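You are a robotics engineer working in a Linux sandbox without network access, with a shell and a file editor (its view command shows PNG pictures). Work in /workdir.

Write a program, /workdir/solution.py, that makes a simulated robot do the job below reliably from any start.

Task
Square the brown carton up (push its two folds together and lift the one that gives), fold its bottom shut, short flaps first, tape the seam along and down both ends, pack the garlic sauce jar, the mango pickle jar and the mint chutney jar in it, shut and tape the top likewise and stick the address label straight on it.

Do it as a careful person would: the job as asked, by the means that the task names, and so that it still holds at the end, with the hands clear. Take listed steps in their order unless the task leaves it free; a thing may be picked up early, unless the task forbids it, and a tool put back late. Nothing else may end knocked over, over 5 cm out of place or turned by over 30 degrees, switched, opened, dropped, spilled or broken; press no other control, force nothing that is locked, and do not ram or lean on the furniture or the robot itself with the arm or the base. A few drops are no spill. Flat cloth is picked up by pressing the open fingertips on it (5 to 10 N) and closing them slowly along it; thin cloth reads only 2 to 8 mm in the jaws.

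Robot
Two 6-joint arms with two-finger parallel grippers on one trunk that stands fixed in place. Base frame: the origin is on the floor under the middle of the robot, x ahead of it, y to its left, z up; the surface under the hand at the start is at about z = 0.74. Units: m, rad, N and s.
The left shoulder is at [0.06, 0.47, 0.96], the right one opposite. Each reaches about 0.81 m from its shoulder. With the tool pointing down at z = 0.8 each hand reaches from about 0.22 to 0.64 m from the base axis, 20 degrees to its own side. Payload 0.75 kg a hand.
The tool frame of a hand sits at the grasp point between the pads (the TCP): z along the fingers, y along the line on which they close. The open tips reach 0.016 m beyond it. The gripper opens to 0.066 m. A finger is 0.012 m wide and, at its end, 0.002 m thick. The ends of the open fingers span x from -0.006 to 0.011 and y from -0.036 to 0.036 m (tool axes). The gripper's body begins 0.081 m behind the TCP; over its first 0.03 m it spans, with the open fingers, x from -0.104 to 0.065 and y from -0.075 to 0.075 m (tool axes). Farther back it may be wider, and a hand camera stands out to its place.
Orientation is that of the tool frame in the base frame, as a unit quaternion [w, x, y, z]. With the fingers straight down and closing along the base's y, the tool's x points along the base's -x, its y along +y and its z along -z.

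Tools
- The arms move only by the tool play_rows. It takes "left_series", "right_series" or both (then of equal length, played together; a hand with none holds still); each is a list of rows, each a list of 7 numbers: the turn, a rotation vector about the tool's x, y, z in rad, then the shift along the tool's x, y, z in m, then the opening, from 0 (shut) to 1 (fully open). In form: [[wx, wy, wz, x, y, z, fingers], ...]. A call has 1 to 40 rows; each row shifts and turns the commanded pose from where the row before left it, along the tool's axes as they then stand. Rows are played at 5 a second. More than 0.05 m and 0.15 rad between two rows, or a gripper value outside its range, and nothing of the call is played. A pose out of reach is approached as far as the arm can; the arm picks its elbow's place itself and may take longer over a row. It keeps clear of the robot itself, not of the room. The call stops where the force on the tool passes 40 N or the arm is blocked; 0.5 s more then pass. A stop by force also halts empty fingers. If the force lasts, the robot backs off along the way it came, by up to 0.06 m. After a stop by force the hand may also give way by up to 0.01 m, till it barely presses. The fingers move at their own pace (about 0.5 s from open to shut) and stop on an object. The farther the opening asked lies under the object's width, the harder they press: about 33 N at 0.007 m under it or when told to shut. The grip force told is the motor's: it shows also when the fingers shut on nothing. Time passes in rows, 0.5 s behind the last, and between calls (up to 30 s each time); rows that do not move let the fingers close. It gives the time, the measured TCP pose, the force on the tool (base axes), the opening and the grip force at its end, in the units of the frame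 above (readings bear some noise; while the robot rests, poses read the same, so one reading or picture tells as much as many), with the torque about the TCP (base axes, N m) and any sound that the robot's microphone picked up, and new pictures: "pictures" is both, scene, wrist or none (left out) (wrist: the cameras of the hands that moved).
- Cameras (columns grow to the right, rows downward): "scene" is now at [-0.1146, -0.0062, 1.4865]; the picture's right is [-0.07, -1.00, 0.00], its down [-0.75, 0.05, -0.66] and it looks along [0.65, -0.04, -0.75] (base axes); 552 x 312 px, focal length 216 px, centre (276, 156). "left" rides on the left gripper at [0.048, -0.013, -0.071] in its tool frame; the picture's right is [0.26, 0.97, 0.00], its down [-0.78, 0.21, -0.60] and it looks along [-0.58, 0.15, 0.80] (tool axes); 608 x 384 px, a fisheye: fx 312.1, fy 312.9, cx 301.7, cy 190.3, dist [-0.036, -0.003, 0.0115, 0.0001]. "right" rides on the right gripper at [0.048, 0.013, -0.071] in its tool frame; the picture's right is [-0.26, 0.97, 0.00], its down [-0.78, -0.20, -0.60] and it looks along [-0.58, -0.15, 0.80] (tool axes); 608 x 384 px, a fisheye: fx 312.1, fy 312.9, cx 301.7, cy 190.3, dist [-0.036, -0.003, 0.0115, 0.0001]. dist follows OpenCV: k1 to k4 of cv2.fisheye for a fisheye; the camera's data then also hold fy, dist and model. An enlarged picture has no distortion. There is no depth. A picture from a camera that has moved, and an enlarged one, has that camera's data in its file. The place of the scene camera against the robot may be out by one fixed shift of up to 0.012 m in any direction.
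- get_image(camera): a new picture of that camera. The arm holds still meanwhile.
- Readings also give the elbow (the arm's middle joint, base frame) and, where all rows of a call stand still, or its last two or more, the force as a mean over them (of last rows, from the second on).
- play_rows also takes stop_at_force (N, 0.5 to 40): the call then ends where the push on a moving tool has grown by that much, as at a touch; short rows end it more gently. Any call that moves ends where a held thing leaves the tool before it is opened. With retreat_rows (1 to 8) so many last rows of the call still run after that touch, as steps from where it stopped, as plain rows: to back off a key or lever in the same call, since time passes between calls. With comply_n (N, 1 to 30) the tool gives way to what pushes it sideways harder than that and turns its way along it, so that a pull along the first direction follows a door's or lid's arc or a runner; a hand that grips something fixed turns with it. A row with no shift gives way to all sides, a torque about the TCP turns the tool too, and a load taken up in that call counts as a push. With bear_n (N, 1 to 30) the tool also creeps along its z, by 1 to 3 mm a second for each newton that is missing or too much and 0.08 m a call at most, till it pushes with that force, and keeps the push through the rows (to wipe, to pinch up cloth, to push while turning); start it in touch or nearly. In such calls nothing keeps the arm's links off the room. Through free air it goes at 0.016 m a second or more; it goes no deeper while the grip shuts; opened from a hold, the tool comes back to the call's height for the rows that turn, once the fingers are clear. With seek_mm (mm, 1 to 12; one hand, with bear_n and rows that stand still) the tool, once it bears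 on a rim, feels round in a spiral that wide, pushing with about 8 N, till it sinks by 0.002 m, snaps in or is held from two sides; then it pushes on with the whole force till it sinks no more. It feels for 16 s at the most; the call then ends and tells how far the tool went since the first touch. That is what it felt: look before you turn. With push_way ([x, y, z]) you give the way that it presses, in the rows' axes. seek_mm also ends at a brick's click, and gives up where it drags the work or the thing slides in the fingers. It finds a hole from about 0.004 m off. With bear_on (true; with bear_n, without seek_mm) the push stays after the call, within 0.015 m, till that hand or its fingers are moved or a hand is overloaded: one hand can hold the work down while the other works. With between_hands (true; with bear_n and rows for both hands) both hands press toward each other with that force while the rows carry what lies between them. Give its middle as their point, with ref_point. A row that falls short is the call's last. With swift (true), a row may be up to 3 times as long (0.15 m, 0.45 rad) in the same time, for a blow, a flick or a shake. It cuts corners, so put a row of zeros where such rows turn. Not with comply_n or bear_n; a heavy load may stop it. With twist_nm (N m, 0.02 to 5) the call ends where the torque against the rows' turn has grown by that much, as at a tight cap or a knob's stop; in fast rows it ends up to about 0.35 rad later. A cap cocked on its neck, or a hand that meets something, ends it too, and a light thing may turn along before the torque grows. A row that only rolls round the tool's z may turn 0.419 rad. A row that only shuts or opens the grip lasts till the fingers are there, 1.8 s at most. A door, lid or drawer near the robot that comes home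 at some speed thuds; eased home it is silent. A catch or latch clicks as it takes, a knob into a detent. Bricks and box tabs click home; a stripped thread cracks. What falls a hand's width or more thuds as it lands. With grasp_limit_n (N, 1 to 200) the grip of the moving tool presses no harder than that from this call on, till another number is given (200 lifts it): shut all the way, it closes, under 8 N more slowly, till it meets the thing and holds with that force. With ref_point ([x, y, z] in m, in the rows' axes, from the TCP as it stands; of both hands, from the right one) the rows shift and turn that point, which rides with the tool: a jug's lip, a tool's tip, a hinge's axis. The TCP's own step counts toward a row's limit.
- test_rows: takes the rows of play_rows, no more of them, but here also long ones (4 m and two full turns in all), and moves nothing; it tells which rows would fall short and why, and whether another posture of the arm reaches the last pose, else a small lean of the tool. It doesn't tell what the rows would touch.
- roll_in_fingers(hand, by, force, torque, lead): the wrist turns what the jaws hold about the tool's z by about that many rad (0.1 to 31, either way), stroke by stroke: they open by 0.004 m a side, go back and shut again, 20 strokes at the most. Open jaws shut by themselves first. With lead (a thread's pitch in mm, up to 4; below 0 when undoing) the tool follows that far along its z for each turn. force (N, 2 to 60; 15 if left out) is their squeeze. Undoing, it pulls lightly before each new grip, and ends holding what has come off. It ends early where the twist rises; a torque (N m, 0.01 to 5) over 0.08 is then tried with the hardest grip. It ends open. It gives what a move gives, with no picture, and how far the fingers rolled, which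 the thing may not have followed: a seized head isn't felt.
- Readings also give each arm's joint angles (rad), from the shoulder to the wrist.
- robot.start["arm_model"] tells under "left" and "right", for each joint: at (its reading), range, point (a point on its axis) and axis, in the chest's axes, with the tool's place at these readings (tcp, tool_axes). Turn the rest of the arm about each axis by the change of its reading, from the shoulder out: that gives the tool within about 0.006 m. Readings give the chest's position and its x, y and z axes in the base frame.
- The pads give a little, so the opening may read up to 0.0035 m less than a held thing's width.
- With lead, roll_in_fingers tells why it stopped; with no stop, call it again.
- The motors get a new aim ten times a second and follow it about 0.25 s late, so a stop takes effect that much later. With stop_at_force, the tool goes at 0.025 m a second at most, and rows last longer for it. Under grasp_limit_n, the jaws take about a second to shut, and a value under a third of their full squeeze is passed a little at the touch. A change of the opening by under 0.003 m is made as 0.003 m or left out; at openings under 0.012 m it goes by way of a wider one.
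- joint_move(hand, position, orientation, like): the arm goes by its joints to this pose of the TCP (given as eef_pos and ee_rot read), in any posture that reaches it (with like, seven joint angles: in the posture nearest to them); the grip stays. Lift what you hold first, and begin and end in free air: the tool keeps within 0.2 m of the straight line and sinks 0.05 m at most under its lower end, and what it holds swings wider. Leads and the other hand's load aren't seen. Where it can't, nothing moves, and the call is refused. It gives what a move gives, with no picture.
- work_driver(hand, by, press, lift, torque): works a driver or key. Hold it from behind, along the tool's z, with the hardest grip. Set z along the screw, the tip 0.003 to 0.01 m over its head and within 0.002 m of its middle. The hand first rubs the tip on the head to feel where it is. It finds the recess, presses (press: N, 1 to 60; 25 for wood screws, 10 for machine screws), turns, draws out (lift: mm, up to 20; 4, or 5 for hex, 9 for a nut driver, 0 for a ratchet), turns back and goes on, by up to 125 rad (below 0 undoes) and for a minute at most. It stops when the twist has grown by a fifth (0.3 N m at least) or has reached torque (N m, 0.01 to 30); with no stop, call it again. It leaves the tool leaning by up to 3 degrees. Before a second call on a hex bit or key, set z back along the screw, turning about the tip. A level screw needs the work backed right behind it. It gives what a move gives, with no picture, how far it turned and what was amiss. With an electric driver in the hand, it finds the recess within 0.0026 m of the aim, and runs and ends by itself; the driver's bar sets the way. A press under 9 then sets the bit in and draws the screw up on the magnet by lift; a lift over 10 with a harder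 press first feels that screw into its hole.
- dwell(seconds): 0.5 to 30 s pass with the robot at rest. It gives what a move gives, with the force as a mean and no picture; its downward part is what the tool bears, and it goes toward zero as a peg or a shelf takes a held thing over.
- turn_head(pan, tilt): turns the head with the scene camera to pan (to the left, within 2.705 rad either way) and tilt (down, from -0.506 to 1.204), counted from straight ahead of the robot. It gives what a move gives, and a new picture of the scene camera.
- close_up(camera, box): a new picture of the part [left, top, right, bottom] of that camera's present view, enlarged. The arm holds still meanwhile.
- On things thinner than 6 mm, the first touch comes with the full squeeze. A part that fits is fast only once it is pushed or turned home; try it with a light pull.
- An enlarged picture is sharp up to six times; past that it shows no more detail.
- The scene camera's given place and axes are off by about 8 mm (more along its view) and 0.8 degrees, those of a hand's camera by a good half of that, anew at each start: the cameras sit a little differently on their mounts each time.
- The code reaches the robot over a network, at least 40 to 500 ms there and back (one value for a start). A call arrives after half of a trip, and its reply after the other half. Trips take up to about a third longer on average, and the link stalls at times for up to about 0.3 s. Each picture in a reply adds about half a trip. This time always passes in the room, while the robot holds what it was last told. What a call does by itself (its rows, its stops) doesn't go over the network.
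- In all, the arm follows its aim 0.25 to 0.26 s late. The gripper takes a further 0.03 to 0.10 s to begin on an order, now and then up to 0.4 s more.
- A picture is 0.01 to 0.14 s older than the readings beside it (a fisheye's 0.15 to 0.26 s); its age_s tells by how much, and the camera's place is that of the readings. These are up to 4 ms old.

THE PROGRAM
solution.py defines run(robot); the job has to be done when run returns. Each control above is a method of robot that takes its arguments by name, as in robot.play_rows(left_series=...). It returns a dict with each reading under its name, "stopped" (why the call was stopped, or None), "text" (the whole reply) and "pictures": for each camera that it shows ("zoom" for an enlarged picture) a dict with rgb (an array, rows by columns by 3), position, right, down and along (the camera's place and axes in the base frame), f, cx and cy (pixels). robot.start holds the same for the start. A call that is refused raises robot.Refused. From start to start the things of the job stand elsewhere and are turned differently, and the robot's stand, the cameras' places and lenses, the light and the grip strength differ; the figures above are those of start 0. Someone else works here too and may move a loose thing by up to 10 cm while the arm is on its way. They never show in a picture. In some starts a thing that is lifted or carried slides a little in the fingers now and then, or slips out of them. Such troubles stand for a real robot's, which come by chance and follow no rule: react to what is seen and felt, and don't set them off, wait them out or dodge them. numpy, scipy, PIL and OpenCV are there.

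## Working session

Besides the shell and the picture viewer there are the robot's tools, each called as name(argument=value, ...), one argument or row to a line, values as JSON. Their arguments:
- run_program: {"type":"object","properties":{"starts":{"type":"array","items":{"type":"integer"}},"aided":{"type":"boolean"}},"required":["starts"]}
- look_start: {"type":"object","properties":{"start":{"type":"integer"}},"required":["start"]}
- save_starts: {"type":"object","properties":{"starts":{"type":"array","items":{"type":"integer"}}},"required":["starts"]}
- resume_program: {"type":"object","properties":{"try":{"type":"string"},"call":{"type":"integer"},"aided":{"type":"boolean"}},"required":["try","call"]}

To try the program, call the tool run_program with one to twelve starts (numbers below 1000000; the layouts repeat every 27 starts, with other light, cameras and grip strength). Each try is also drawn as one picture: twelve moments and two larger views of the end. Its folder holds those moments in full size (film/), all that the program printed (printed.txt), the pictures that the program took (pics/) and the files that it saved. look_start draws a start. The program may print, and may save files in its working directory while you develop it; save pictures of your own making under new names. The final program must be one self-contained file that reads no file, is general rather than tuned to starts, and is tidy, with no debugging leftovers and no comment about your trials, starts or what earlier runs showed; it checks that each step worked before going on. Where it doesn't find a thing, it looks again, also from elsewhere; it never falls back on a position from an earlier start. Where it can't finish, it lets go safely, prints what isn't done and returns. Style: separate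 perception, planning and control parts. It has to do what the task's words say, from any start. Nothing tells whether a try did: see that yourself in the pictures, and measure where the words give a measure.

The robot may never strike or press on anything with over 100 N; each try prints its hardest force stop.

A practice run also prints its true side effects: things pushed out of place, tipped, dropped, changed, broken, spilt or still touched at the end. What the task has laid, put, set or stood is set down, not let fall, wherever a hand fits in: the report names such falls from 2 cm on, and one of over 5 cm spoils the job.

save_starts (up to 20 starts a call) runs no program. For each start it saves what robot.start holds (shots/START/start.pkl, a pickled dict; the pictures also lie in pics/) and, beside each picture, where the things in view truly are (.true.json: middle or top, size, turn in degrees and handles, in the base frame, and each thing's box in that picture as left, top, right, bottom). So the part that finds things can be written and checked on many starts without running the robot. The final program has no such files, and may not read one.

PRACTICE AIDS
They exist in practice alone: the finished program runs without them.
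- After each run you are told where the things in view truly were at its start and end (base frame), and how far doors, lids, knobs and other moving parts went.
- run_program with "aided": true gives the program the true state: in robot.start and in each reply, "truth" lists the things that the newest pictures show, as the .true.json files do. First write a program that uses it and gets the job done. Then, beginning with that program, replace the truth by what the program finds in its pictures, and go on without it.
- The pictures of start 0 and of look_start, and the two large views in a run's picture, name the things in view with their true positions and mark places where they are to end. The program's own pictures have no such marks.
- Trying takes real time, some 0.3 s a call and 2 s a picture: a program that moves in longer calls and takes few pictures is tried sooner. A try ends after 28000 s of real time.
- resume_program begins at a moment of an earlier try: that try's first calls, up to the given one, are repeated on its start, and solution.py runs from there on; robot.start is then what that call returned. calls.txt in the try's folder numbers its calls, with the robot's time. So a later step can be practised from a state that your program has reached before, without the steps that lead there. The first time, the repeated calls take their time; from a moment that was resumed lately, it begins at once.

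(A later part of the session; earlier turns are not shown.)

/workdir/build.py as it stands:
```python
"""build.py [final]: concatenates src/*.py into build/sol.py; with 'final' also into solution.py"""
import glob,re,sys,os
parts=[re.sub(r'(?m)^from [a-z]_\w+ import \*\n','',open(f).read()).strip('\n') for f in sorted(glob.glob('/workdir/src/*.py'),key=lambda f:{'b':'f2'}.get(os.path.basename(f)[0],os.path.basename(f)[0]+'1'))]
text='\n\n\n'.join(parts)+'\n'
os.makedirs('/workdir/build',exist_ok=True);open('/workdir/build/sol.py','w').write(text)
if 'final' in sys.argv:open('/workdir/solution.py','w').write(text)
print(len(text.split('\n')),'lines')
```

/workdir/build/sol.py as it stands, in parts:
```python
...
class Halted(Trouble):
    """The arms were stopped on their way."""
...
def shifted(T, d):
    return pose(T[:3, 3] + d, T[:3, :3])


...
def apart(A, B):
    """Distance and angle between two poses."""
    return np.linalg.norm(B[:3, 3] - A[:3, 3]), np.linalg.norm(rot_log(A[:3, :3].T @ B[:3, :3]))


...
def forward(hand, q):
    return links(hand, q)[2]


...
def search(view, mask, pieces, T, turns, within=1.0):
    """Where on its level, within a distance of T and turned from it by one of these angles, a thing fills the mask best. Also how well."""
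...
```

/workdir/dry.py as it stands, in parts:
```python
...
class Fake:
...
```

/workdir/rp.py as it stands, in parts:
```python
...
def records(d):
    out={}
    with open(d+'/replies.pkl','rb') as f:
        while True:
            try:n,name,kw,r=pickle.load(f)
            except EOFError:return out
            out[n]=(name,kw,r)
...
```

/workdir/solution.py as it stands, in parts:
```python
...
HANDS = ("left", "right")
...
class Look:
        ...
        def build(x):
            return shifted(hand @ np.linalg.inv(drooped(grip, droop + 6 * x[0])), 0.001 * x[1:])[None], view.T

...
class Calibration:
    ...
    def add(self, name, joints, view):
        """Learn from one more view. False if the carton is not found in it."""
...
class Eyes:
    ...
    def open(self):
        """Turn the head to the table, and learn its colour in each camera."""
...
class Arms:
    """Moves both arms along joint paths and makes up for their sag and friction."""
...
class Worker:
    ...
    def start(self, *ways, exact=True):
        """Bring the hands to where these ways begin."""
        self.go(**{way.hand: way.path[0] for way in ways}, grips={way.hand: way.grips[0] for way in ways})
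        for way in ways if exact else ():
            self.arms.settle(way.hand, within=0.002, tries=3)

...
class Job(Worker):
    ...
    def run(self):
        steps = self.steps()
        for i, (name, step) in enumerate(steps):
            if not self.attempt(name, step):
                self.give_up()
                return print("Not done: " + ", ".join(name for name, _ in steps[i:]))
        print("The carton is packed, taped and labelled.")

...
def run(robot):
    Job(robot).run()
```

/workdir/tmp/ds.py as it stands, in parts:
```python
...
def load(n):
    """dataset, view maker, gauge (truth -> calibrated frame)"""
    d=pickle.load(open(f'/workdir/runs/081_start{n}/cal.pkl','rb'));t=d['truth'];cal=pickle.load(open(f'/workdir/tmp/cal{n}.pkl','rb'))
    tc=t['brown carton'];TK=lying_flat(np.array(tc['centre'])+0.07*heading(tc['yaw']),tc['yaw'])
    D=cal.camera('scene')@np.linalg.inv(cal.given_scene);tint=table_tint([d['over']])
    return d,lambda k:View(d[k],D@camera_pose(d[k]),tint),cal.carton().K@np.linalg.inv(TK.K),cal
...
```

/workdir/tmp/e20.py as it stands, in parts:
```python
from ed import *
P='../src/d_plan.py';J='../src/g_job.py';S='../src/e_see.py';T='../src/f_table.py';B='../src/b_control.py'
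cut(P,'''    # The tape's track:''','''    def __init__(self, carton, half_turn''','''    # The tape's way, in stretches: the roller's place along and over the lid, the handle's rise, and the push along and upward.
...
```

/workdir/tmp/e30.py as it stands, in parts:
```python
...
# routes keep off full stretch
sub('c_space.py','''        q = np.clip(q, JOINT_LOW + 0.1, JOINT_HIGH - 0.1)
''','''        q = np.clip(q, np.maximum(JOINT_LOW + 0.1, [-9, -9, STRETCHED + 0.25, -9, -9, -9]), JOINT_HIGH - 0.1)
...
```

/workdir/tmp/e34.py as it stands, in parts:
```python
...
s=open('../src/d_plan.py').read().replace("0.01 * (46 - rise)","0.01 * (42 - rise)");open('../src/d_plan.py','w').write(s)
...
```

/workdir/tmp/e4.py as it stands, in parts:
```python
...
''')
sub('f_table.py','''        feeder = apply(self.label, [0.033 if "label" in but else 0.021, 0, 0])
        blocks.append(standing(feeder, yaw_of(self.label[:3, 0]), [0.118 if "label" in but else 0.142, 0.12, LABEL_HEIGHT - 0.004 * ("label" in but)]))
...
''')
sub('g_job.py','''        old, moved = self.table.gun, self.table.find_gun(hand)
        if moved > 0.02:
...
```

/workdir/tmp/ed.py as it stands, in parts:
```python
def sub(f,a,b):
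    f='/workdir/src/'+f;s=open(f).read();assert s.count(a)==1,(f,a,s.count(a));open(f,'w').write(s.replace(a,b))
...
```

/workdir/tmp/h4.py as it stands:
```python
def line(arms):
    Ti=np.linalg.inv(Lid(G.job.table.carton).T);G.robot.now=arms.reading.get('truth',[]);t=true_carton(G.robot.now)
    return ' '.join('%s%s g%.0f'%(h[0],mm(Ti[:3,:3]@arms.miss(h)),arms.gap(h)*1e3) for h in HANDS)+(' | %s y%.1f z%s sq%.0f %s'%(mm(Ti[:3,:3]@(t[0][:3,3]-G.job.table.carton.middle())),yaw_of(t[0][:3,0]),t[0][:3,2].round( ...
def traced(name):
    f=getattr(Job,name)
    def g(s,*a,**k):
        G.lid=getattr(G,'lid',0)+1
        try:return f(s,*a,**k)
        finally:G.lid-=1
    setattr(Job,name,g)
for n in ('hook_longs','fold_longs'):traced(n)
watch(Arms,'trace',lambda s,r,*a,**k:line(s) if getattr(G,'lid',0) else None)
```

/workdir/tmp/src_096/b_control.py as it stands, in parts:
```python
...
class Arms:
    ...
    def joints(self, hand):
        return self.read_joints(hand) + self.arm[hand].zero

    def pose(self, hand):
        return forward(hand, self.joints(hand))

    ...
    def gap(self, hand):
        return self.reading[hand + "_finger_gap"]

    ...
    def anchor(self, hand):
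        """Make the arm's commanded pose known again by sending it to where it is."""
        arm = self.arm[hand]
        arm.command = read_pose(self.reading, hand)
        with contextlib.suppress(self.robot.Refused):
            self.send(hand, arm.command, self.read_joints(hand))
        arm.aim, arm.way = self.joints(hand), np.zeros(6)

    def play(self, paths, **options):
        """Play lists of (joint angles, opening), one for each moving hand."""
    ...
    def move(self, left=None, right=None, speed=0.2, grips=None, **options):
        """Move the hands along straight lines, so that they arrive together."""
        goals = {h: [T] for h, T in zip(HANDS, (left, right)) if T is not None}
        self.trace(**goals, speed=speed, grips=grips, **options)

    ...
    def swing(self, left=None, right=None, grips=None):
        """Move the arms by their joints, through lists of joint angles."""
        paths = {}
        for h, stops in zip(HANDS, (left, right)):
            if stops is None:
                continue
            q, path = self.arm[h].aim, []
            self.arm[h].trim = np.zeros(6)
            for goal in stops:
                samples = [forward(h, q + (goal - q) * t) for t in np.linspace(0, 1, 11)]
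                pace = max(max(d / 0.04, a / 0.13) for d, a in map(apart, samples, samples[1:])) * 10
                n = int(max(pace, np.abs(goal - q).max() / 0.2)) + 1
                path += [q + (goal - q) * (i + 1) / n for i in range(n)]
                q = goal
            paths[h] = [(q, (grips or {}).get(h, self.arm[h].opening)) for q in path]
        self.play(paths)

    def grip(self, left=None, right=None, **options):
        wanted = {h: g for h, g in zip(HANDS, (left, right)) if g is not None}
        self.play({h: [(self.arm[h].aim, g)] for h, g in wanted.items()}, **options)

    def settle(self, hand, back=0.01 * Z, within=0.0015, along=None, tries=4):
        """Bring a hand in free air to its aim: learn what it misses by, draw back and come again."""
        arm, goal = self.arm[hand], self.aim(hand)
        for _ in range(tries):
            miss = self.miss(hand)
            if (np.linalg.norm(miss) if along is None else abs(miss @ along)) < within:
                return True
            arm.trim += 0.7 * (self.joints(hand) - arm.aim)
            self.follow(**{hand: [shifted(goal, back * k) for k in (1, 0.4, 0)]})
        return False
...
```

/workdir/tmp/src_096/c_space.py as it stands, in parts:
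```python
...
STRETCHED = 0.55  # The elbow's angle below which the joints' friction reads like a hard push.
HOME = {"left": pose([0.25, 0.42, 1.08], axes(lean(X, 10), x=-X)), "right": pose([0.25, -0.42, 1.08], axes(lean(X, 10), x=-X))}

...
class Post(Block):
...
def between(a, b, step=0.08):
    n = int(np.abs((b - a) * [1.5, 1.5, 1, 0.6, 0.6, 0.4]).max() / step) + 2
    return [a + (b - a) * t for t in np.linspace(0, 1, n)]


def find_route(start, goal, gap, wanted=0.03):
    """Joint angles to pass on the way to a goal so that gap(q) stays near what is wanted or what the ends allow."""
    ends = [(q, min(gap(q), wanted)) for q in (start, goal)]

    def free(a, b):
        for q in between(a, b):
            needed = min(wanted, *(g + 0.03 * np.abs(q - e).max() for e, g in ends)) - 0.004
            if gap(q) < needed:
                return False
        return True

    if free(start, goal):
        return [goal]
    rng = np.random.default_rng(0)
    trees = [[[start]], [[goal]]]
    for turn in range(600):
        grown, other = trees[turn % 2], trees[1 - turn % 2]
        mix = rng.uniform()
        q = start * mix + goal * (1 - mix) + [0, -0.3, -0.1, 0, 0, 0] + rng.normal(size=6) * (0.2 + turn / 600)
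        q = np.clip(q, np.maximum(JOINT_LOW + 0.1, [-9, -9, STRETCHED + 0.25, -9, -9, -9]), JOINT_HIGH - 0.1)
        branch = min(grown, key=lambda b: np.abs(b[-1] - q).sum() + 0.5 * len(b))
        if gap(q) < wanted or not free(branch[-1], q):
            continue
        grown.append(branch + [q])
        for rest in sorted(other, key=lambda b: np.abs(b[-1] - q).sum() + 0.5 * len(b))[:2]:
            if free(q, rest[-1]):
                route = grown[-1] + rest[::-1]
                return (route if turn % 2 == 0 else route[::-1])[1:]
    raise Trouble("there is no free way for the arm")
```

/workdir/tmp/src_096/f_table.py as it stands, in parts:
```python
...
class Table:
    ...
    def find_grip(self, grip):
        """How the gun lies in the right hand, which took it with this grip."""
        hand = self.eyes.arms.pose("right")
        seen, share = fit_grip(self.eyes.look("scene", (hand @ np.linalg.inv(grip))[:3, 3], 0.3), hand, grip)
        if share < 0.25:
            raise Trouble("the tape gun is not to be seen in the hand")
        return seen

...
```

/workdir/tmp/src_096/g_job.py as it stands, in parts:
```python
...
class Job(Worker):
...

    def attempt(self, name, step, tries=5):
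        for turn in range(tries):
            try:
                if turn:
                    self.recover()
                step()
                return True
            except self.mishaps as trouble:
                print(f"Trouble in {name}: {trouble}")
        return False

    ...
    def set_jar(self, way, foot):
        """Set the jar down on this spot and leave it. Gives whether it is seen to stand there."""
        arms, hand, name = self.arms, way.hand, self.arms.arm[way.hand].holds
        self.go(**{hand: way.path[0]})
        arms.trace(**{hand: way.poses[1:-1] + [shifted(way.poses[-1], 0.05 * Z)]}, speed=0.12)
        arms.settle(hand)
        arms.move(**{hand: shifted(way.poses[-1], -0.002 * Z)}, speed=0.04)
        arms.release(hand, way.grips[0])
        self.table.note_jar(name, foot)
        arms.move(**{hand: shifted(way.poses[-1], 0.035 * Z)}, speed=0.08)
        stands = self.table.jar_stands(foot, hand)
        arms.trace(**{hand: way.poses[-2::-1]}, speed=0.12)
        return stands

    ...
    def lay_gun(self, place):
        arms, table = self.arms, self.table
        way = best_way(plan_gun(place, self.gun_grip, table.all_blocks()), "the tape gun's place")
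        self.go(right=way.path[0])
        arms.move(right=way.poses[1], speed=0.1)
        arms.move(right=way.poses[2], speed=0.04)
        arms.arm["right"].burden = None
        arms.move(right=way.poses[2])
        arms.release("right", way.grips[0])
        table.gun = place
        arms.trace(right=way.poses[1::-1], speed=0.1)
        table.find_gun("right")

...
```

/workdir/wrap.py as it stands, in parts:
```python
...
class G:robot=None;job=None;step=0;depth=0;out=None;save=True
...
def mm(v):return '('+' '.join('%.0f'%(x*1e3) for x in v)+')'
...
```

```bash
cd /workdir && cat > tmp/o1.py <<'EOF'
import sys,glob,re,os
sys.path.insert(0,'/workdir')
from rp import *
for d in sorted(glob.glob('/workdir/runs/09[3-5]_start*')):
    R=records(d);ks=sorted(R)
    for i,k in enumerate(ks):
        name,kw,r=R[k]
        if isinstance(r,str):continue
        m=re.search(r"(\w+) hand out of reach.*",r['text'])
        if m:
            h=m[1];prev=[R[j][2] for j in ks[:i] if not isinstance(R[j][2],str) and 'left_eef_pos' in R[j][2]][-1]
            J=lambda r:np.round(np.array(r[h+'_joint angles'])[[0,1,3,4,5,6]],2)
            # the joint path that my own inverse gives for the rows
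            q=np.array(prev[h+'_joint angles'])[[0,1,3,4,5,6]];T=forward(h,q)
            nxt=[R[j] for j in ks[i+1:i+4] if R[j][0]=='joint_move']
            print(d[-12:],k,h,'n',len(kw[h+'_series']),'from',J(prev),'at',J(r),'|',m[0][:170])
            for n in nxt[1:]:print('        ->',np.round(np.array(n[1]['like'])[[0,1,3,4,5,6]],2),n[2] if isinstance(n[2],str) else 'ok')
    records.cache_clear()
EOF
python3 tmp/o1.py
```

```text
093_start276 443 left n 31 from [ 0.31 -0.64  2.09 -0.06  1.53  0.24] at [ 0.44  0.04  1.77 -0.79  0.02  0.88] | left hand out of reach, approached as far as the arm can: row 17 (row 17: the arm can't take that pose from this posture; short by 0.011 m and 0.035 rad)
        -> [ 0.46  0.14  1.73 -1.15 -0.2   1.23] ok
093_start288 534 left n 32 from [ 1.43  0.63  1.49  1.67 -0.96 -1.87] at [ 1.02  0.1   1.74  0.9  -0.02 -0.87] | left hand out of reach, approached as far as the arm can: row 13 (row 13: the arm can't take that pose from this posture; short by 0.013 m and 0.035 rad)
        -> [ 0.9   0.03  1.78  0.9   0.23 -0.83] ok
093_start291 162 left n 21 from [ 0.28 -0.65  2.1   0.02  1.57  0.26] at [ 0.64 -0.05  2.07 -0.54  0.03 -0.21] | left hand out of reach, approached as far as the arm can: row 17 (row 17: the arm can't take that pose from this posture; short by 0.024 m and 0.105 rad)
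        -> [ 0.69  0.03  2.06 -0.89 -0.15  0.04] ok
093_start295 637 left n 23 from [ 0.51  0.41  2.37 -2.76  0.87  1.42] at [ 0.5   0.28  2.31 -1.16  0.02 -0.07] | left hand out of reach, approached as far as the arm can: row 12 (row 12: the arm can't take that pose from this posture; short by 0.013 m and 0.07 rad)
        -> [ 0.49  0.32  2.33 -0.8  -0.22 -0.46] ok
094_start278 448 left n 30 from [ 1.49  0.66  1.94  0.72 -1.18 -0.61] at [ 1.47  0.71  1.89  0.7  -1.17 -0.6 ] | left hand out of reach, approached as far as the arm can: row 3 (row 3: the arm would meet the robot's body; short by 0.009 m and 0.0 rad)
        -> [ 0.22  0.7   1.24  0.75  1.68 -2.26] ok
094_start278 465 left n 30 from [ 1.49  0.66  1.93  0.73 -1.17 -0.62] at [ 1.47  0.71  1.89  0.7  -1.17 -0.61] | left hand out of reach, approached as far as the arm can: row 3 (row 3: the arm would meet the robot's body; short by 0.009 m and 0.0 rad)
        -> [ 0.22  0.7   1.23  0.74  1.69 -2.27] ok
094_start278 472 left n 23 from [ 1.56  0.43  2.07  0.83 -1.14 -0.72] at [ 1.05 -0.02  2.08  0.16 -0.03 -0.01] | left hand out of reach, approached as far as the arm can: row 10 (row 10: the arm can't take that pose from this posture; short by 0.009 m and 0.035 rad)
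        -> [ 0.22  0.05  1.44  0.43  1.8  -0.94] ok
        -> [ 0.92 -0.14  2.07  0.33  0.27 -0.18] ok
094_start278 485 left n 30 from [ 1.49  0.66  1.93  0.72 -1.17 -0.62] at [ 1.47  0.71  1.89  0.71 -1.17 -0.61] | left hand out of reach, approached as far as the arm can: row 3 (row 3: the arm would meet the robot's body; short by 0.009 m and 0.0 rad)
        -> [ 0.22  0.71  1.23  0.74  1.69 -2.26] ok
094_start278 492 left n 23 from [ 1.56  0.42  2.07  0.82 -1.14 -0.72] at [ 1.05 -0.04  2.08  0.3  -0.02 -0.15] | left hand out of reach, approached as far as the arm can: row 10 (row 10: the arm can't take that pose from this posture; short by 0.008 m and 0.017 rad)
        -> [ 0.22  0.06  1.44  0.43  1.8  -0.95] ok
        -> [ 0.92 -0.14  2.07  0.33  0.27 -0.18] ok
094_start278 505 left n 30 from [ 1.49  0.66  1.93  0.73 -1.17 -0.62] at [ 1.47  0.71  1.89  0.71 -1.17 -0.61] | left hand out of reach, approached as far as the arm can: row 3 (row 3: the arm would meet the robot's body; short by 0.009 m and 0.0 rad)
        -> [ 0.22  0.71  1.23  0.74  1.69 -2.26] ok
094_start278 512 left n 23 from [ 1.56  0.42  2.06  0.82 -1.13 -0.73] at [ 1.05 -0.03  2.07  0.13 -0.04  0.02] | left hand out of reach, approached as far as the arm can: row 10 (row 10: the arm can't take that pose from this posture; short by 0.009 m and 0.035 rad)
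        -> [ 0.22  0.06  1.44  0.43  1.8  -0.94] ok
        -> [ 0.92 -0.14  2.07  0.33  0.27 -0.18] ok
094_start278 525 left n 30 from [ 1.49  0.66  1.94  0.72 -1.17 -0.62] at [ 1.47  0.71  1.89  0.7  -1.16 -0.6 ] | left hand out of reach, approached as far as the arm can: row 3 (row 3: the arm would meet the robot's body; short by 0.01 m and 0.0 rad)
        -> [ 0.22  0.7   1.23  0.74  1.69 -2.27] ok
094_start286 88 right n 14 from [ 0.26 -0.    2.68 -2.73  0.51 -0.14] at [-0.2  -0.12  2.6  -2.36  0.02 -0.79] | right hand out of reach, approached as far as the arm can: row 7 (row 7: the arm can't take that pose from this posture; short by 0.011 m and 0.07 rad)
        -> [-0.3  -0.09  2.61 -1.81 -0.14 -1.47] ok
094_start297 177 left n 34 from [ 1.45  0.52  1.44  1.7  -0.99 -2.07] at [ 1.01  0.02  1.7   0.75 -0.04 -0.84] | left hand out of reach, approached as far as the arm can: row 14 (row 14: the arm can't take that pose from this posture; short by 0.011 m and 0.035 rad)
        -> [ 0.91 -0.03  1.74  0.92  0.2  -0.96] ok
094_start300 530 left n 15 from [ 1.11  0.4   1.92 -0.09 -0.4   0.92] at [ 0.96  0.19  1.96 -0.23 -0.01  0.95] | left hand out of reach, approached as far as the arm can: row 4 (row 4: the arm can't take that pose from this posture; short by 0.036 m and 0.087 rad)
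        -> [ 0.86  0.05  1.98 -0.06  0.25  0.71] ok
094_start301 776 left n 29 from [ 1.23  0.45  1.88  0.92 -0.56 -2.28] at [ 1.    0.16  1.94  0.87 -0.01 -1.8 ] | left hand out of reach, approached as far as the arm can: row 8 (row 8: the arm can't take that pose from this posture; short by 0.005 m and 0.017 rad)
        -> [ 0.92  0.07  1.95  0.59  0.16 -1.4 ] ok
094_start309 379 left n 29 from [ 0.32 -0.65  2.08 -0.12  1.57  0.37] at [0.9  0.09 1.47 1.71 0.01 0.52] | left hand out of reach, approached as far as the arm can: row 19 (row 19: the arm can't take that pose from this posture; short by 0.011 m and 0.087 rad)
        -> [ 0.98  0.21  1.36  1.92 -0.22  0.6 ] ok
095_start326 228 left n 26 from [ 0.79  0.74  1.09 -2.06 -0.82  1.68] at [ 0.62  0.27  1.42 -1.61 -0.02  1.44] | left hand out of reach, approached as far as the arm can: row 9 (row 9: the arm can't take that pose from this posture; short by 0.004 m and 0.017 rad)
        -> [ 0.58  0.15  1.51 -1.22  0.18  1.09] ok
095_start342 495 left n 20 from [ 0.29 -0.68  2.1   0.    1.58  0.37] at [ 0.71  0.1   2.01 -0.74  0.02  0.14] | left hand out of reach, approached as far as the arm can: row 16 (row 16: the arm can't take that pose from this posture; short by 0.027 m and 0.105 rad)
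        -> [ 0.76  0.2   1.99 -0.68 -0.18 -0.04] ok
095_start342 588 left n 26 from [ 0.77  0.83  1.13 -1.88 -0.76  1.58] at [ 0.61  0.35  1.44 -1.46 -0.02  1.38] | left hand out of reach, approached as far as the arm can: row 9 (row 9: the arm can't take that pose from this posture; short by 0.019 m and 0.052 rad)
        -> [ 0.57  0.21  1.53 -1.08  0.22  1.08] ok
095_start346 416 right n 38 from [ 0.34 -0.64  2.08 -0.12  1.53  0.31] at [ 0.18 -0.08  2.2  -1.1   0.01 -1.13] | right hand out of reach, approached as far as the arm can: row 21 (row 21: the arm can't take that pose from this posture; short by 0.011 m and 0.105 rad)
        -> [ 0.18 -0.08  2.2  -1.11  0.01 -1.12] ok
        -> [ 0.15  0.    2.22 -1.05 -0.22 -1.52] ok
```

```bash
cd /workdir && cat > tmp/o2.py <<'EOF'
import sys,os
sys.path.insert(0,'/workdir')
import dry
from dry import *
n=int(sys.argv[1])
_sw=Arms.swing
def sw(s,left=None,right=None,grips=None):
    for h,r in zip(HANDS,(left,right)):
        if r is None:continue
        qs=[s.arm[h].aim]+list(r)
        for a,b in zip(qs,qs[1:]):
            if a[4]*b[4]<0:
                c=a+(b-a)*a[4]/(a[4]-b[4])
                print('step',G.step,h,s.arm[h].holds,a.round(2),'->',b.round(2),'ratio %.2f'%(abs(b[3]-a[3])/abs(b[4]-a[4])),'at',mm(forward(h,c)[:3,3]))
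    return _sw(s,left,right,grips)
Arms.swing=sw
os.makedirs(f'/workdir/tmp/dry{n}',exist_ok=True);os.chdir(f'/workdir/tmp/dry{n}');G.out=open('log.txt','w');G.n=n;G.step=0;G.order=-1;G.depth=0;run(Fake(n),{'until':99})
EOF
python3 build.py >/dev/null; time python3 tmp/o2.py 26; cmp solution.py tmp/solution_096.py && echo solution unchanged
```

```text
15:45:09 CRASH ^^^^^^^^^^^^^^^^^^^^^^^^^^^^^^^^^^^^^^^^^^^^^^^^^^^^^^^^
  File "/workdir/build/sol.py", line 2159, in go
    self.arms.swing(**turn, grips=grips)
    ~~~~~~~~~~~~~~~^^^^^^^^^^^^^^^^^^^^^
  File "/workdir/tmp/o2.py", line 15, in sw
    return _sw(s,left,right,grips)
  File "/workdir/wrap.py", line 87, in g
    x=after(s,r,*a,**k)
TypeError: <lambda>() takes 2 positional arguments but 5 were given

steps cpu 1 15:45:09
solution unchanged
real	0m0.851s
user	0m0.761s
sys	0m0.108s
```

```bash
cd /workdir && sed -i 's/return _sw(s,left,right,grips)/return _sw(s,left=left,right=right,grips=grips)/' tmp/o2.py && time python3 tmp/o2.py 26; python3 - <<'EOF'
import json,numpy as np,glob,sys
sys.path.insert(0,'/workdir/build')
fs=sorted(glob.glob('/workdir/runs/096_start1106/pics/*.json'),key=lambda f:int(f.split('/')[-1].split('_')[0]))[-14:]
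print([f.split('/')[-1][:-5] for f in fs])
EOF
```

```text
15:45:16 step 4 left None [ 0.47 -0.85  1.8   0.17  0.35  0.08] -> [ 1.42  0.68  1.88  0.75 -1.12 -0.38] ratio 0.39 at (368 213 1367)
step 4 left None [ 1.    0.73  2.   -0.06 -1.16  1.59] -> [ 0.39 -0.55  2.12  0.26  0.44  1.02] ratio 0.20 at (464 220 1109)
step 6 left None [ 0.31 -0.65  2.08 -0.05  1.54  0.31] -> [ 0.67  0.56  1.39 -2.08 -0.84  1.6 ] ratio 0.85 at (565 166 1151)
step 6 left None [ 0.88  0.36  2.06 -0.47 -0.48 -0.6 ] -> [ 0.81  0.33  2.15  2.    0.83 -2.5 ] ratio 1.89 at (376 107 841)
step 7 left None [ 0.31 -0.65  2.08 -0.05  1.54  0.31] -> [ 0.95  0.38  1.97 -0.57 -0.48 -0.44] ratio 0.25 at (424 95 980)
step 7 left None [ 1.44  0.66  1.47  1.65 -0.97 -1.99] -> [ 0.31 -0.65  2.08 -0.05  1.54  0.31] ratio 0.68 at (373 -23 1106)
step 8 left label [0.66 0.16 1.86 0.86 0.4  1.72] -> [ 0.48 -0.26  1.77  1.39 -0.15  1.56] ratio 0.97 at (504 212 1227)
step 8 left label [ 0.48 -0.26  1.77  1.39 -0.15  1.56] -> [ 1.15  0.61  1.5  -1.9   0.39  0.51] ratio 6.17 at (494 130 1207)
[332] The carton is packed, taped and labelled.
steps 0:5 1:115 2:207 3:357 4:401 5:570 6:661 7:813 8:879 cpu 43 15:46:00
['574_zoom', '575_zoom', '630_right', '632_zoom', '633_zoom', '635_zoom', '641_zoom', '648_zoom', '655_zoom', '656_zoom', '661_zoom', '662_zoom', '667_zoom', '688_zoom']
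real	0m44.446s
user	0m42.565s
sys	0m0.704s
```

```bash
cd /workdir && for d in runs/09[3-5]_start*; do echo -n "${d#runs/}: "; grep -h "find_grip\|tape gun has slipped\|jar has slipped" $d/log.txt | sed -E 's/.*TRUE \(([-0-9 ]+)\) beta ([0-9.]+).*/[\1 b\2]/; s/.*tape gun has slipped.*/SLIP/; s/.*jar has slipped.*/jarslip/' | tr '\n' ' '; python3 - $d <<'EOF'
import sys,pickle
f=open(sys.argv[1]+'/replies.pkl','rb');out=[]
try:
    while True:
        n,name,kw,r=pickle.load(f)
        if not isinstance(r,str) and 0.019<r.get('right_finger_gap',0)<0.025 and r['right_grasp_force']>10:out.append(r['right_grasp_force'])
except EOFError:pass
import numpy as np
print(' F=%.0f'%np.median(out) if out else '')
EOF
done
```

```text
093_start271: [-38 -20 -3 b35.1] [-42 -21 -5 b39.5]  F=33
093_start272: [-42 -21 -3 b49.2] [-39 -21 -1 b45.0] SLIP [-39 -21 -0 b37.4]  F=28
093_start276: [-39 -16 -9 b38.3] [-45 -17 -10 b38.1] [-42 -16 -9 b34.4]  F=33
093_start278: [-44 -8 -3 b51.1] [-42 -9 -2 b51.7] [-43 -8 -1 b51.9] [-43 -8 -1 b51.8] [-43 -8 -1 b51.6] [-45 -9 -1 b51.1] [-45 -8 -1 b52.3]  F=21
093_start285: [-44 -18 -10 b37.6] [-43 -17 -7 b39.6] [-40 -18 -8 b35.9]  F=29
093_start286: [-46 -16 -15 b49.0] [-42 -16 -15 b49.1] [-46 -15 -16 b48.3] [-43 -16 -15 b49.4] [-41 -16 -15 b49.5]  F=29
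093_start288: SLIP [-44 -16 -12 b37.8] [-48 -15 -14 b40.9]  F=26
093_start290: [-46 -13 -2 b53.6] [-52 -13 -11 b47.3] [-42 -13 -8 b36.4] [-45 -14 -11 b48.2] [-41 -14 -7 b36.8]  F=26
093_start291: [-43 -15 -10 b39.3] [-44 -13 -10 b41.5] [-42 -14 -11 b37.9]  F=30
093_start293: [-36 -19 -0 b39.3] [-39 -20 -2 b39.3] [-38 -19 -2 b38.6]  F=33
093_start294: [-43 -14 -6 b37.0]  F=33
093_start295: [-46 -19 -17 b39.9] [-44 -19 -16 b41.5] [-44 -19 -17 b39.6]  F=33
094_start272: [-47 -20 -3 b47.9] [-41 -21 -1 b41.4] [-39 -20 -1 b36.7] [-39 -20 -1 b36.4] [-40 -19 -0 b37.9] [-38 -19 -0 b37.9]  F=28
094_start278: [-43 -9 -2 b51.6] [-43 -8 -2 b51.2] [-43 -8 -2 b51.8]  F=21
094_start286: [-43 -16 -14 b49.4] [-44 -16 -14 b49.3] [-44 -15 -16 b48.0] [-40 -16 -14 b49.9] [-41 -16 -14 b49.7]  F=29
094_start290: [-45 -13 -11 b47.9] [-48 -13 -10 b48.3] [-44 -13 -9 b48.8]  F=26
094_start294: [-42 -13 -4 b36.4] [-44 -13 -4 b37.9]  F=33
094_start297: [-41 -19 -11 b38.6] [-41 -20 -9 b39.0] [-40 -19 -9 b43.7] [-38 -20 -11 b38.3] [-38 -19 -10 b38.8] [-50 -19 -11 b39.0] [-38 -20 -9 b38.4] [-43 -19 -10 b41.2]  F=27
094_start300: [-39 -19 -15 b41.6] [-43 -20 -17 b35.7] SLIP [-40 -19 -15 b36.1]  F=33
094_start301: [-37 -20 -5 b39.9] [-48 -20 -10 b48.1] [-40 -20 -7 b40.5] [-44 -20 -8 b49.4] [-45 -19 -8 b48.9]  F=31
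094_start304: [-43 -26 2 b52.5] [-44 -26 -4 b48.7] SLIP [-47 -25 -5 b47.9] [-46 -26 -3 b49.1] [-38 -24 -2 b50.0]  F=24
094_start306: [-42 -19 -19 b36.5] [-41 -19 -16 b36.2]  F=33
094_start309: [-40 -18 -4 b51.4] [-42 -18 -6 b49.8] [-44 -17 -6 b49.9] [-43 -17 -8 b49.3] [-44 -18 -7 b49.1] [-39 -18 -1 b53.0] [-43 -17 -9 b48.5] [-43 -18 -8 b48.1] [-47 -17 -3 b52.2]  F=25
094_start314: [-34 -18 -6 b36.0] [-41 -17 -6 b37.1] [-39 -18 -7 b35.5] jarslip [-37 -18 -8 b39.0]  F=33
095_start278: [-43 -8 -2 b51.6] [-46 -9 -3 b50.8] [-43 -9 -3 b51.2] [-46 -8 -4 b50.0]  F=21
095_start297: [-41 -21 -11 b37.4] [-39 -19 -10 b37.7]  F=27
095_start304: SLIP [-43 -26 -3 b49.9] [-40 -26 -3 b50.1] [-37 -26 -3 b49.8]  F=24
095_start309: [-50 -16 -8 b48.5] jarslip [-44 -16 -6 b49.2]  F=25
095_start326: [-46 -22 -2 b38.8] [-49 -21 -4 b39.8]  F=33
095_start329: [-44 -17 -12 b39.5] [-40 -17 -10 b37.7]  F=33
095_start334: [-49 -18 -7 b49.1] [-37 -19 -4 b38.6]  F=33
095_start335: [-45 -17 -18 b49.0] [-40 -18 -17 b49.0]  F=24
095_start337: [-38 -13 -11 b38.5] [-46 -13 -14 b35.8]  F=24
095_start342: [-47 -16 -13 b47.9] [-42 -15 -10 b38.3]  F=33
095_start343: [-43 -16 -9 b49.0] [-42 -16 -7 b50.1]  F=22
095_start346: [-43 -20 -10 b35.2] [-43 -20 -8 b37.8]  F=33
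```

```bash
cd /workdir/tmp && cat > e97.py <<'EOF'
from ed import *
sub('c_space.py','''def find_route(start, goal, gap, wanted=0.03):''','''def legs(a, b):
    """The joint angles to pass on the way from a to b. Rows stick where the wrist is straight, so no other joint moves meanwhile."""
    if a[4] * b[4] >= 0:
        return [b]
    straight = a + (b - a) * a[4] / (a[4] - b[4])
    return [straight + np.eye(6)[4] * np.clip(q[4], -BENT, BENT) for q in (a, b)] + [b]


def find_route(start, goal, gap, wanted=0.03):''')
sub('c_space.py','''        for q in between(a, b):
            needed''','''        for q in itertools.chain(*itertools.starmap(between, itertools.pairwise([a] + legs(a, b)))):
            needed''')
sub('c_space.py','''        return [goal]
''','''        return legs(start, goal)
''')
sub('c_space.py','''        if gap(q) < wanted or not free(branch[-1], q):''','''        if abs(q[4]) < BENT or gap(q) < wanted or not free(branch[-1], q):''')
sub('c_space.py','''                return (route if turn % 2 == 0 else route[::-1])[1:]''','''                return [q for a, b in itertools.pairwise(route if turn % 2 == 0 else route[::-1]) for q in legs(a, b)]''')
sub('c_space.py','''HOME = {''','''BENT = 0.25  # The wrist's angle from which rows move it as they are meant to.
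HOME = {''')
sub('b_control.py','''        self.play(paths)

    def grip(''','''        self.play(paths)
        for h in paths:
            if np.abs(self.joints(h) - self.arm[h].aim).max() > 0.5:
                self.anchor(h)
                raise Halted(f"the {h} wrist has turned the other way")

    def lower(self, hand, T):
        """Lower what a hand holds to a pose. If it has slid in the fingers, it touches down and stops the hand a little before."""
        try:
            self.move(**{hand: T}, speed=0.04)
        except Halted:
            if apart(self.pose(hand), T)[0] > 0.025:
                raise

    def grip(''')
sub('g_job.py','''        arms.move(**{hand: shifted(way.poses[-1], -0.002 * Z)}, speed=0.04)
''','''        arms.lower(hand, shifted(way.poses[-1], -0.002 * Z))
''')
sub('g_job.py','''        arms.move(right=way.poses[2], speed=0.04)
        arms.arm["right"].burden = None
        arms.move(right=way.poses[2])
''','''        arms.arm["right"].burden = None
        arms.lower("right", way.poses[2])
''')
sub('g_job.py','tries=5):','tries=7):')
sub('f_table.py','the tape gun is not to be seen in the hand','the tape gun does not lie in the hand as it should')
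EOF
cat ed.py; python3 --version; python3 e97.py && cd .. && python3 build.py && grep -n "find_route\|between(" src/*.py
```

```text
def sub(f,a,b):
    f='/workdir/src/'+f;s=open(f).read();assert s.count(a)==1,(f,a,s.count(a));open(f,'w').write(s.replace(a,b))
def cut(f,a,b,new):
    f='/workdir/src/'+f;s=open(f).read();assert s.count(a)==1,(f,a,s.count(a));i=s.index(a);j=s.index(b,i) if b else len(s);open(f,'w').write(s[:i]+new+s[j:])
Python 3.13.15
2834 lines
src/c_space.py:103:def between(a, b, step=0.08):
src/c_space.py:116:def find_route(start, goal, gap, wanted=0.03):
src/g_job.py:31:            routes[h], where[h] = find_route(where[h], goal, gap), goal
src/g_job.py:42:        swept = [np.vstack([self.balls(h, q, grips[h]) for a, b in zip([self.arms.arm[h].aim] + r, r) for q in between(a, b, 0.2)])
```

```bash
cd /workdir && (python3 dry.py 26 4 16 20 > tmp/dryA.txt 2>&1 & python3 dry.py 24 23 25 2 > tmp/dryB.txt 2>&1; wait); cat tmp/dryA.txt tmp/dryB.txt; grep -h "JUMP\|LIMIT\|POSTURE" tmp/dry{26,4,16,20,24,23,25,2}/log.txt | head; echo; grep "carton_is_still" runs/09[3-5]_*/log.txt | cut -c1-170; grep -E "moved ([3-9][0-9]|1[0-9][0-9])\." runs/09[3-5]_*/log.txt | cut -c1-190; grep -h "PRINT Trouble" runs/09[45]_*/log.txt | sed 's/.*PRINT //' | sort | uniq -c | sort -rn
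```

```text
layout 26
15:47:32 [329] The carton is packed, taped and labelled.
steps 0:5 1:114 2:206 3:355 4:396 5:565 6:656 7:808 8:873 cpu 40 15:48:12
layout 4
15:48:12 [302] The carton is packed, taped and labelled.
steps 0:5 1:72 2:164 3:308 4:350 5:492 6:582 7:731 8:782 cpu 67 15:48:40
layout 16
15:48:40 [328] The carton is packed, taped and labelled.
steps 0:6 1:112 2:206 3:355 4:397 5:566 6:654 7:804 8:856 cpu 100 15:49:12
layout 20
15:49:12 [316] The carton is packed, taped and labelled.
steps 0:5 1:74 2:167 3:312 4:356 5:535 6:622 7:771 8:822 cpu 121 15:49:34
layout 24
15:47:32 [309] The carton is packed, taped and labelled.
steps 0:5 1:56 2:149 3:294 4:336 5:505 6:592 7:740 8:797 cpu 26 15:47:58
layout 23
15:47:58 [316] The carton is packed, taped and labelled.
steps 0:5 1:75 2:170 3:314 4:359 5:527 6:617 7:768 8:821 cpu 50 15:48:22
layout 25
15:48:22 [316] The carton is packed, taped and labelled.
steps 0:6 1:72 2:166 3:314 4:356 5:526 6:614 7:769 8:822 cpu 72 15:48:45
layout 2
15:48:45 [315] The carton is packed, taped and labelled.
steps 0:5 1:73 2:166 3:312 4:354 5:526 6:614 7:766 8:817 cpu 98 15:49:11

runs/093_start276/log.txt: 288   612   find_jar mint chutney jar right (328 62 740) moved 88.3 | TRUE (322 62 773) y-136.0 tilt0 
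runs/094_start290/log.txt: 500  1024   find_jar mint chutney jar right (381 58 740) moved 87.1 | TRUE (377 54 773) y63.0 tilt0 
runs/095_start278/log.txt: 361   700   find_jar mango pickle jar None (298 41 740) moved 69.4 | TRUE (298 46 773) y61.0 tilt0 
runs/095_start304/log.txt: 203   377   find_gun None (395 -398 769) y-3.0 moved 35.2 | TRUE (402 -401 769) y-4.0 tilt0 
runs/095_start304/log.txt: 336   616   find_jar mint chutney jar None (341 -14 740) moved 93.0 | TRUE (351 -17 773) y-134.0 tilt0 
runs/095_start309/log.txt: 314   587   find_jar garlic sauce jar None (401 14 740) moved 79.1 | TRUE (403 16 773) y91.0 tilt0 
runs/095_start334/log.txt: 332   616   find_jar mint chutney jar right (268 -64 740) moved 61.3 | TRUE (270 -63 773) y-134.0 tilt0 
runs/095_start343/log.txt: 369   770   find_jar mango pickle jar None (265 27 740) moved 51.5 | TRUE (264 28 773) y-112.0 tilt0 
      5 Trouble in turning the carton over: a pose was out of reach
      2 Trouble in taping the top: the tape gun has slipped out of the right hand
      2 Trouble in packing the jars: the mango pickle jar is not to be seen
      2 Trouble in packing the jars: the garlic sauce jar has slipped out of the right hand
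      1 Trouble in taping the top: the tape does not stick
      1 Trouble in taping the bottom: the tape gun is not to be seen in the hand
      1 Trouble in taping the bottom: the tape gun has slipped out of the right hand
      1 Trouble in taping the bottom: the gun's roller does not run as it should
      1 Trouble in packing the jars: the right hand has missed the mint chutney jar
      1 Trouble in packing the jars: the mint chutney jar is not to be seen
      1 Trouble in folding the top shut: stopped in row 20 (left hand): the arm was blocked
```

```bash
cd /workdir && cp -r src tmp/src_097 && cat > tmp/h6.py <<'EOF'
exec(open('/workdir/tmp/h4.py').read())
_lower=Arms.lower
G.pressed=set()
def lower(s,hand,T):
    key=s.arm[hand].holds=='tape gun'
    if key not in G.pressed and int(abs(G.robot.start['right_wrist_force'][0])*10+abs(G.robot.start['left_torque'][0])*100+abs(G.robot.start['left_torque'][1])*100+.5)%3==2:
        G.pressed.add(key);T=shifted(T,-0.018*Z);log('FORCED lower')
    _lower(s,hand,T);log('lowered',hand,s.arm[hand].holds,'off',mm(s.pose(hand)[:3,3]-T[:3,3]),'F',np.round(s.reading[hand+'_wrist_force']))
Arms.lower=lower
EOF
echo '{"hook":"/workdir/tmp/h6.py","troubles":8,"limit":2200}' > cfg.json
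printf "import sys; sys.path.insert(0,'/workdir')\nfrom wrap import run\n" > solution.py; cat solution.py
```

```text
import sys; sys.path.insert(0,'/workdir')
from wrap import run
```

run_program(
  starts=[1103,1106,1105,1111,1123,1127,1131,1107,1115,1119,1129,1109],
  aided=true,
)

```text
start 1103: the program ran to its end; ended at 1057 s after 557 calls; force stops 0; side effects: none; picture: runs/097_start1103/film.png
truly, at the start (base frame, m): brown carton middle [0.402, -0.087, 0.742], turned -63.0 degrees; garlic sauce jar middle [0.391, 0.135, 0.782], turned 107.0 degrees; brown carton inside top [0.362, -0.107, 0.813], turned -63.0 degrees; mango pickle jar middle [0.367, 0.212, 0.782], turned 107.0 degrees; mint chutney jar middle [0.344, 0.288, 0.782], turned 107.0 degrees; address label middle [0.519, 0.273, 0.815], turned -103.0 degrees; brown carton left wall middle [0.386, -0.056, 0.748], turned to 2.0 degrees (shut 90.0, open 0.0); brown carton left bottom flap middle [0.312, -0.093, 0.748], turned to 0.0 degrees (shut 90.0, open 0.0); brown carton front bottom flap middle [0.324, -0.126, 0.742], turned to 0.0 degrees (shut 90.0, open 0.0); brown carton left top flap middle [0.46, -0.019, 0.748], turned to 0.0 degrees (shut 90.0, open 0.0); brown carton front top flap middle [0.479, -0.049, 0.742], turned to 0.0 degrees (shut 90.0, open 0.0); brown carton back wall middle [0.464, -0.212, 0.751], turned to 178.0 degrees (shut 90.0, open 0.0); brown carton back bottom flap middle [0.387, -0.251, 0.751], turned to 0.0 degrees (shut 90.0, open 0.0); brown carton back top flap middle [0.541, -0.174, 0.751], turned to 0.0 degrees (shut 90.0, open 0.0); preserves board middle [0.367, 0.212, 0.744], turned 107.0 degrees; label feeder middle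 [0.551, 0.265, 0.777], turned -103.0 degrees
truly, at the end (base frame, m): brown carton middle [0.447, -0.076, 0.792], turned -44.0 degrees; mint chutney jar middle [0.384, -0.066, 0.78], turned -136.0 degrees; address label middle [0.42, -0.102, 0.845], turned -134.0 degrees; red tape gun middle [0.429, -0.383, 0.769], turned -15.0 degrees; brown carton back top flap middle [0.372, -0.154, 0.843], turned to 89.9 degrees (shut 90.0, open 0.0); brown carton back wall middle [0.347, -0.179, 0.792], turned to 90.0 degrees (shut 90.0, open 0.0); brown carton right top flap middle [0.449, -0.177, 0.839], turned to 89.9 degrees (shut 90.0, open 0.0); preserves board middle [0.366, 0.212, 0.744], turned 107.0 degrees; brown carton right wall middle [0.474, -0.202, 0.792], turned to 90.0 degrees (shut 90.0, open 0.0); brown carton left top flap middle [0.346, -0.079, 0.839], turned to 89.9 degrees (shut 90.0, open 0.0); brown carton front top flap middle [0.423, -0.102, 0.843], turned to 90.2 degrees (shut 90.0, open 0.0)
truly, parts that move: brown carton left wall turns from 90 (shut) to 0 (open) degrees: 2 at the start, 2 to 135 on the way, 90 at the end; brown carton left bottom flap turns from 90 (shut) to 0 (open) degrees: 0 at the start, 0 to 90 on the way, 89.7 at the end; brown carton front bottom flap turns from 90 (shut) to 0 (open) degrees: 0 at the start, 0 to 90.3 on the way, 90 at the end; brown carton left top flap turns from 90 (shut) to 0 (open) degrees: 0 at the start, 0 to 90 on the way, 89.9 at the end; brown carton front top flap turns from 90 (shut) to 0 (open) degrees: 0 at the start, -0.4 to 90.3 on the way, 90.2 at the end; brown carton back wall turns from 90 (shut) to 0 (open) degrees: 178 at the start, 45 to 178 on the way, 90 at the end; brown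 carton back bottom flap turns from 90 (shut) to 0 (open) degrees: 0 at the start, -1 to 90.3 on the way, 90 at the end; brown carton back top flap turns from 90 (shut) to 0 (open) degrees: 0 at the start, -2.3 to 90.3 on the way, 89.9 at the end
15:51:22 [557] The carton is packed, taped and labelled.
steps 0:136 1:211 2:319 3:469 4:522 5:714 6:818 7:1002 8:1057 cpu 54 16:21:21

start 1106: the program ran to its end; ended at 846 s after 350 calls; force stops 0; side effects: tape gun is still touched; picture: runs/097_start1106/film.png
truly, at the start (base frame, m): brown carton middle [0.416, -0.14, 0.742], turned -125.0 degrees; garlic sauce jar middle [0.322, 0.213, 0.782], turned -64.0 degrees; brown carton inside top [0.379, -0.115, 0.813], turned -125.0 degrees; mango pickle jar middle [0.357, 0.141, 0.782], turned -64.0 degrees; mint chutney jar middle [0.392, 0.069, 0.782], turned -64.0 degrees; address label middle [0.538, 0.215, 0.815], turned -124.0 degrees; preserves board middle [0.357, 0.141, 0.744], turned -64.0 degrees; brown carton left bottom flap middle [0.368, -0.065, 0.748], turned to 0.0 degrees (shut 90.0, open 0.0); brown carton front bottom flap middle [0.345, -0.091, 0.742], turned to 0.0 degrees (shut 90.0, open 0.0); brown carton back bottom flap middle [0.265, -0.206, 0.751], turned to 0.0 degrees (shut 90.0, open 0.0); brown carton left wall middle [0.436, -0.112, 0.748], turned to 2.0 degrees (shut 90.0, open 0.0); label feeder middle [0.566, 0.196, 0.777], turned -124.0 degrees; brown carton back wall middle [0.336, -0.255, 0.751], turned to 178.0 degrees (shut 90.0, open 0.0); brown carton left top flap middle [0.504, -0.159, 0.748], turned to 0.0 degrees (shut 90.0, open 0.0); brown carton front top flap middle [0.487, -0.19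, 0.742], turned to 0.0 degrees (shut 90.0, open 0.0); brown carton back top flap middle [0.407, -0.305, 0.751], turned to 0.0 degrees (shut 90.0, open 0.0)
truly, at the end (base frame, m): brown carton middle [0.36, -0.188, 0.742], turned -105.0 degrees; garlic sauce jar middle [0.322, 0.213, 0.782], turned -64.0 degrees; brown carton inside top [0.317, -0.176, 0.813], turned -105.0 degrees; mango pickle jar middle [0.357, 0.141, 0.782], turned -64.0 degrees; mint chutney jar middle [0.392, 0.069, 0.782], turned -64.0 degrees; address label middle [0.538, 0.215, 0.815], turned -124.0 degrees; red tape gun middle [0.436, -0.533, 0.893], turned 11.0 degrees; brown carton back top flap middle [0.407, -0.345, 0.751], turned to 0.0 degrees (shut 90.0, open 0.0); brown carton right wall middle [0.314, -0.357, 0.744], turned to 2.0 degrees (shut 90.0, open 0.0); brown carton back wall middle [0.324, -0.323, 0.751], turned to 178.0 degrees (shut 90.0, open 0.0); brown carton back bottom flap middle [0.24, -0.301, 0.751], turned to 0.0 degrees (shut 90.0, open 0.0); striped tea towel middle [-0.034, 0.63, 0.987], its own corners [[0.107, 0.637, 0.862], [-0.168, 0.643, 0.861], [-0.168, 0.621, 0.87], [0.106, 0.625, 0.869]], 6% lying open; brown carton front top flap middle [0.443, -0.21, 0.742], turned to 0.0 degrees (shut 90.0, open 0.0); brown carton left top flap middle [0.448, -0.175, 0.748], turned to 0.0 degrees (shut 90.0, open 0.0); folded orange t-shirt middle [0.435, -0.945, 0.771], turned -89.0 degrees; folded white t-shirt middle [0.445, -0.941, 0.75], turned -91.0 degrees
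truly, parts that move: brown carton left bottom flap turns from 90 (shut) to 0 (open) degrees: 0 at the start, 0 to 0.4 on the way, 0.4 at the end; brown carton front bottom flap turns from 90 (shut) to 0 (open) degrees: 0 at the start, -0.1 to 0 on the way, 0 at the end; brown carton back bottom flap turns from 90 (shut) to 0 (open) degrees: 0 at the start, 0 to 0 on the way, 0 at the end; brown carton left wall turns from 90 (shut) to 0 (open) degrees: 2 at the start, 2 to 2 on the way, 2 at the end; brown carton back wall turns from 90 (shut) to 0 (open) degrees: 178 at the start, 178 to 178 on the way, 178 at the end; brown carton left top flap turns from 90 (shut) to 0 (open) degrees: 0 at the start, 0 to 0 on the way, 0 at the end; brown carton front top flap turns from 90 (shut) to 0 (open) degrees: 0 at the start, 0 to 0 on the way, 0 at the end; brown carton back top flap turns from 90 (shut) to 0 (open) degrees: 0 at the start, 0 to 0 on the way, 0 at the end
15:50:55 [116] Trouble in squaring the carton up: the carton does not come to its place
[154] Trouble in squaring the carton up: the carton does not come to its place
[192] Trouble in squaring the carton up: the carton does not come to its place
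[229] Trouble in squaring the carton up: the carton does not come to its place
[266] Trouble in squaring the carton up: the carton does not come to its place
[303] Trouble in squaring the carton up: the carton does not come to its place
[340] Trouble in squaring the carton up: the carton does not come to its place
[350] Trouble in letting go: no hand finds a way to the tape gun's place
[350] Not done: squaring the carton up, folding the bottom shut, taping the bottom, turning the carton over, packing
steps 0:144 1:828 cpu 161 16:12:51

start 1105: the program ran to its end; ended at 1014 s after 552 calls; force stops 0; side effects: none; picture: runs/097_start1105/film.png
truly, at the start (base frame, m): brown carton middle [0.438, -0.071, 0.742], turned -93.0 degrees; garlic sauce jar middle [0.345, 0.298, 0.782], turned -52.0 degrees; brown carton inside top [0.394, -0.069, 0.813], turned -93.0 degrees; mango pickle jar middle [0.394, 0.235, 0.782], turned -52.0 degrees; mint chutney jar middle [0.443, 0.172, 0.782], turned -52.0 degrees; address label middle [0.594, 0.259, 0.815], turned -104.0 degrees; brown carton left bottom flap middle [0.357, -0.032, 0.748], turned to 0.0 degrees (shut 90.0, open 0.0); brown carton front bottom flap middle [0.352, -0.067, 0.742], turned to 0.0 degrees (shut 90.0, open 0.0); brown carton left wall middle [0.44, -0.036, 0.748], turned to 2.0 degrees (shut 90.0, open 0.0); brown carton back bottom flap middle [0.345, -0.207, 0.751], turned to 0.0 degrees (shut 90.0, open 0.0); brown carton back wall middle [0.431, -0.211, 0.751], turned to 178.0 degrees (shut 90.0, open 0.0); brown carton left top flap middle [0.522, -0.04, 0.748], turned to 0.0 degrees (shut 90.0, open 0.0); brown carton front top flap middle [0.524, -0.075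, 0.742], turned to 0.0 degrees (shut 90.0, open 0.0); preserves board middle [0.394, 0.235, 0.744], turned -52.0 degrees; brown carton back top flap middle [0.518, -0.215, 0.751], turned to 0.0 degrees (shut 90.0, open 0.0); label feeder middle [0.626, 0.251, 0.777], turned -104.0 degrees
truly, at the end (base frame, m): brown carton middle [0.442, -0.081, 0.792], turned -45.0 degrees; garlic sauce jar middle [0.384, -0.069, 0.78], turned 33.0 degrees; address label middle [0.413, -0.108, 0.845], turned -135.0 degrees; brown carton back top flap middle [0.366, -0.157, 0.843], turned to 89.9 degrees (shut 90.0, open 0.0); brown carton back wall middle [0.341, -0.183, 0.792], turned to 90.2 degrees (shut 90.0, open 0.0); red tape gun middle [0.463, -0.438, 0.769], turned 8.0 degrees; brown carton right top flap middle [0.442, -0.182, 0.839], turned to 89.9 degrees (shut 90.0, open 0.0); preserves board middle [0.394, 0.234, 0.744], turned -52.0 degrees; brown carton right wall middle [0.467, -0.207, 0.792], turned to 89.8 degrees (shut 90.0, open 0.0); brown carton left top flap middle [0.341, -0.081, 0.839], turned to 89.9 degrees (shut 90.0, open 0.0); brown carton front top flap middle [0.417, -0.106, 0.843], turned to 90.2 degrees (shut 90.0, open 0.0)
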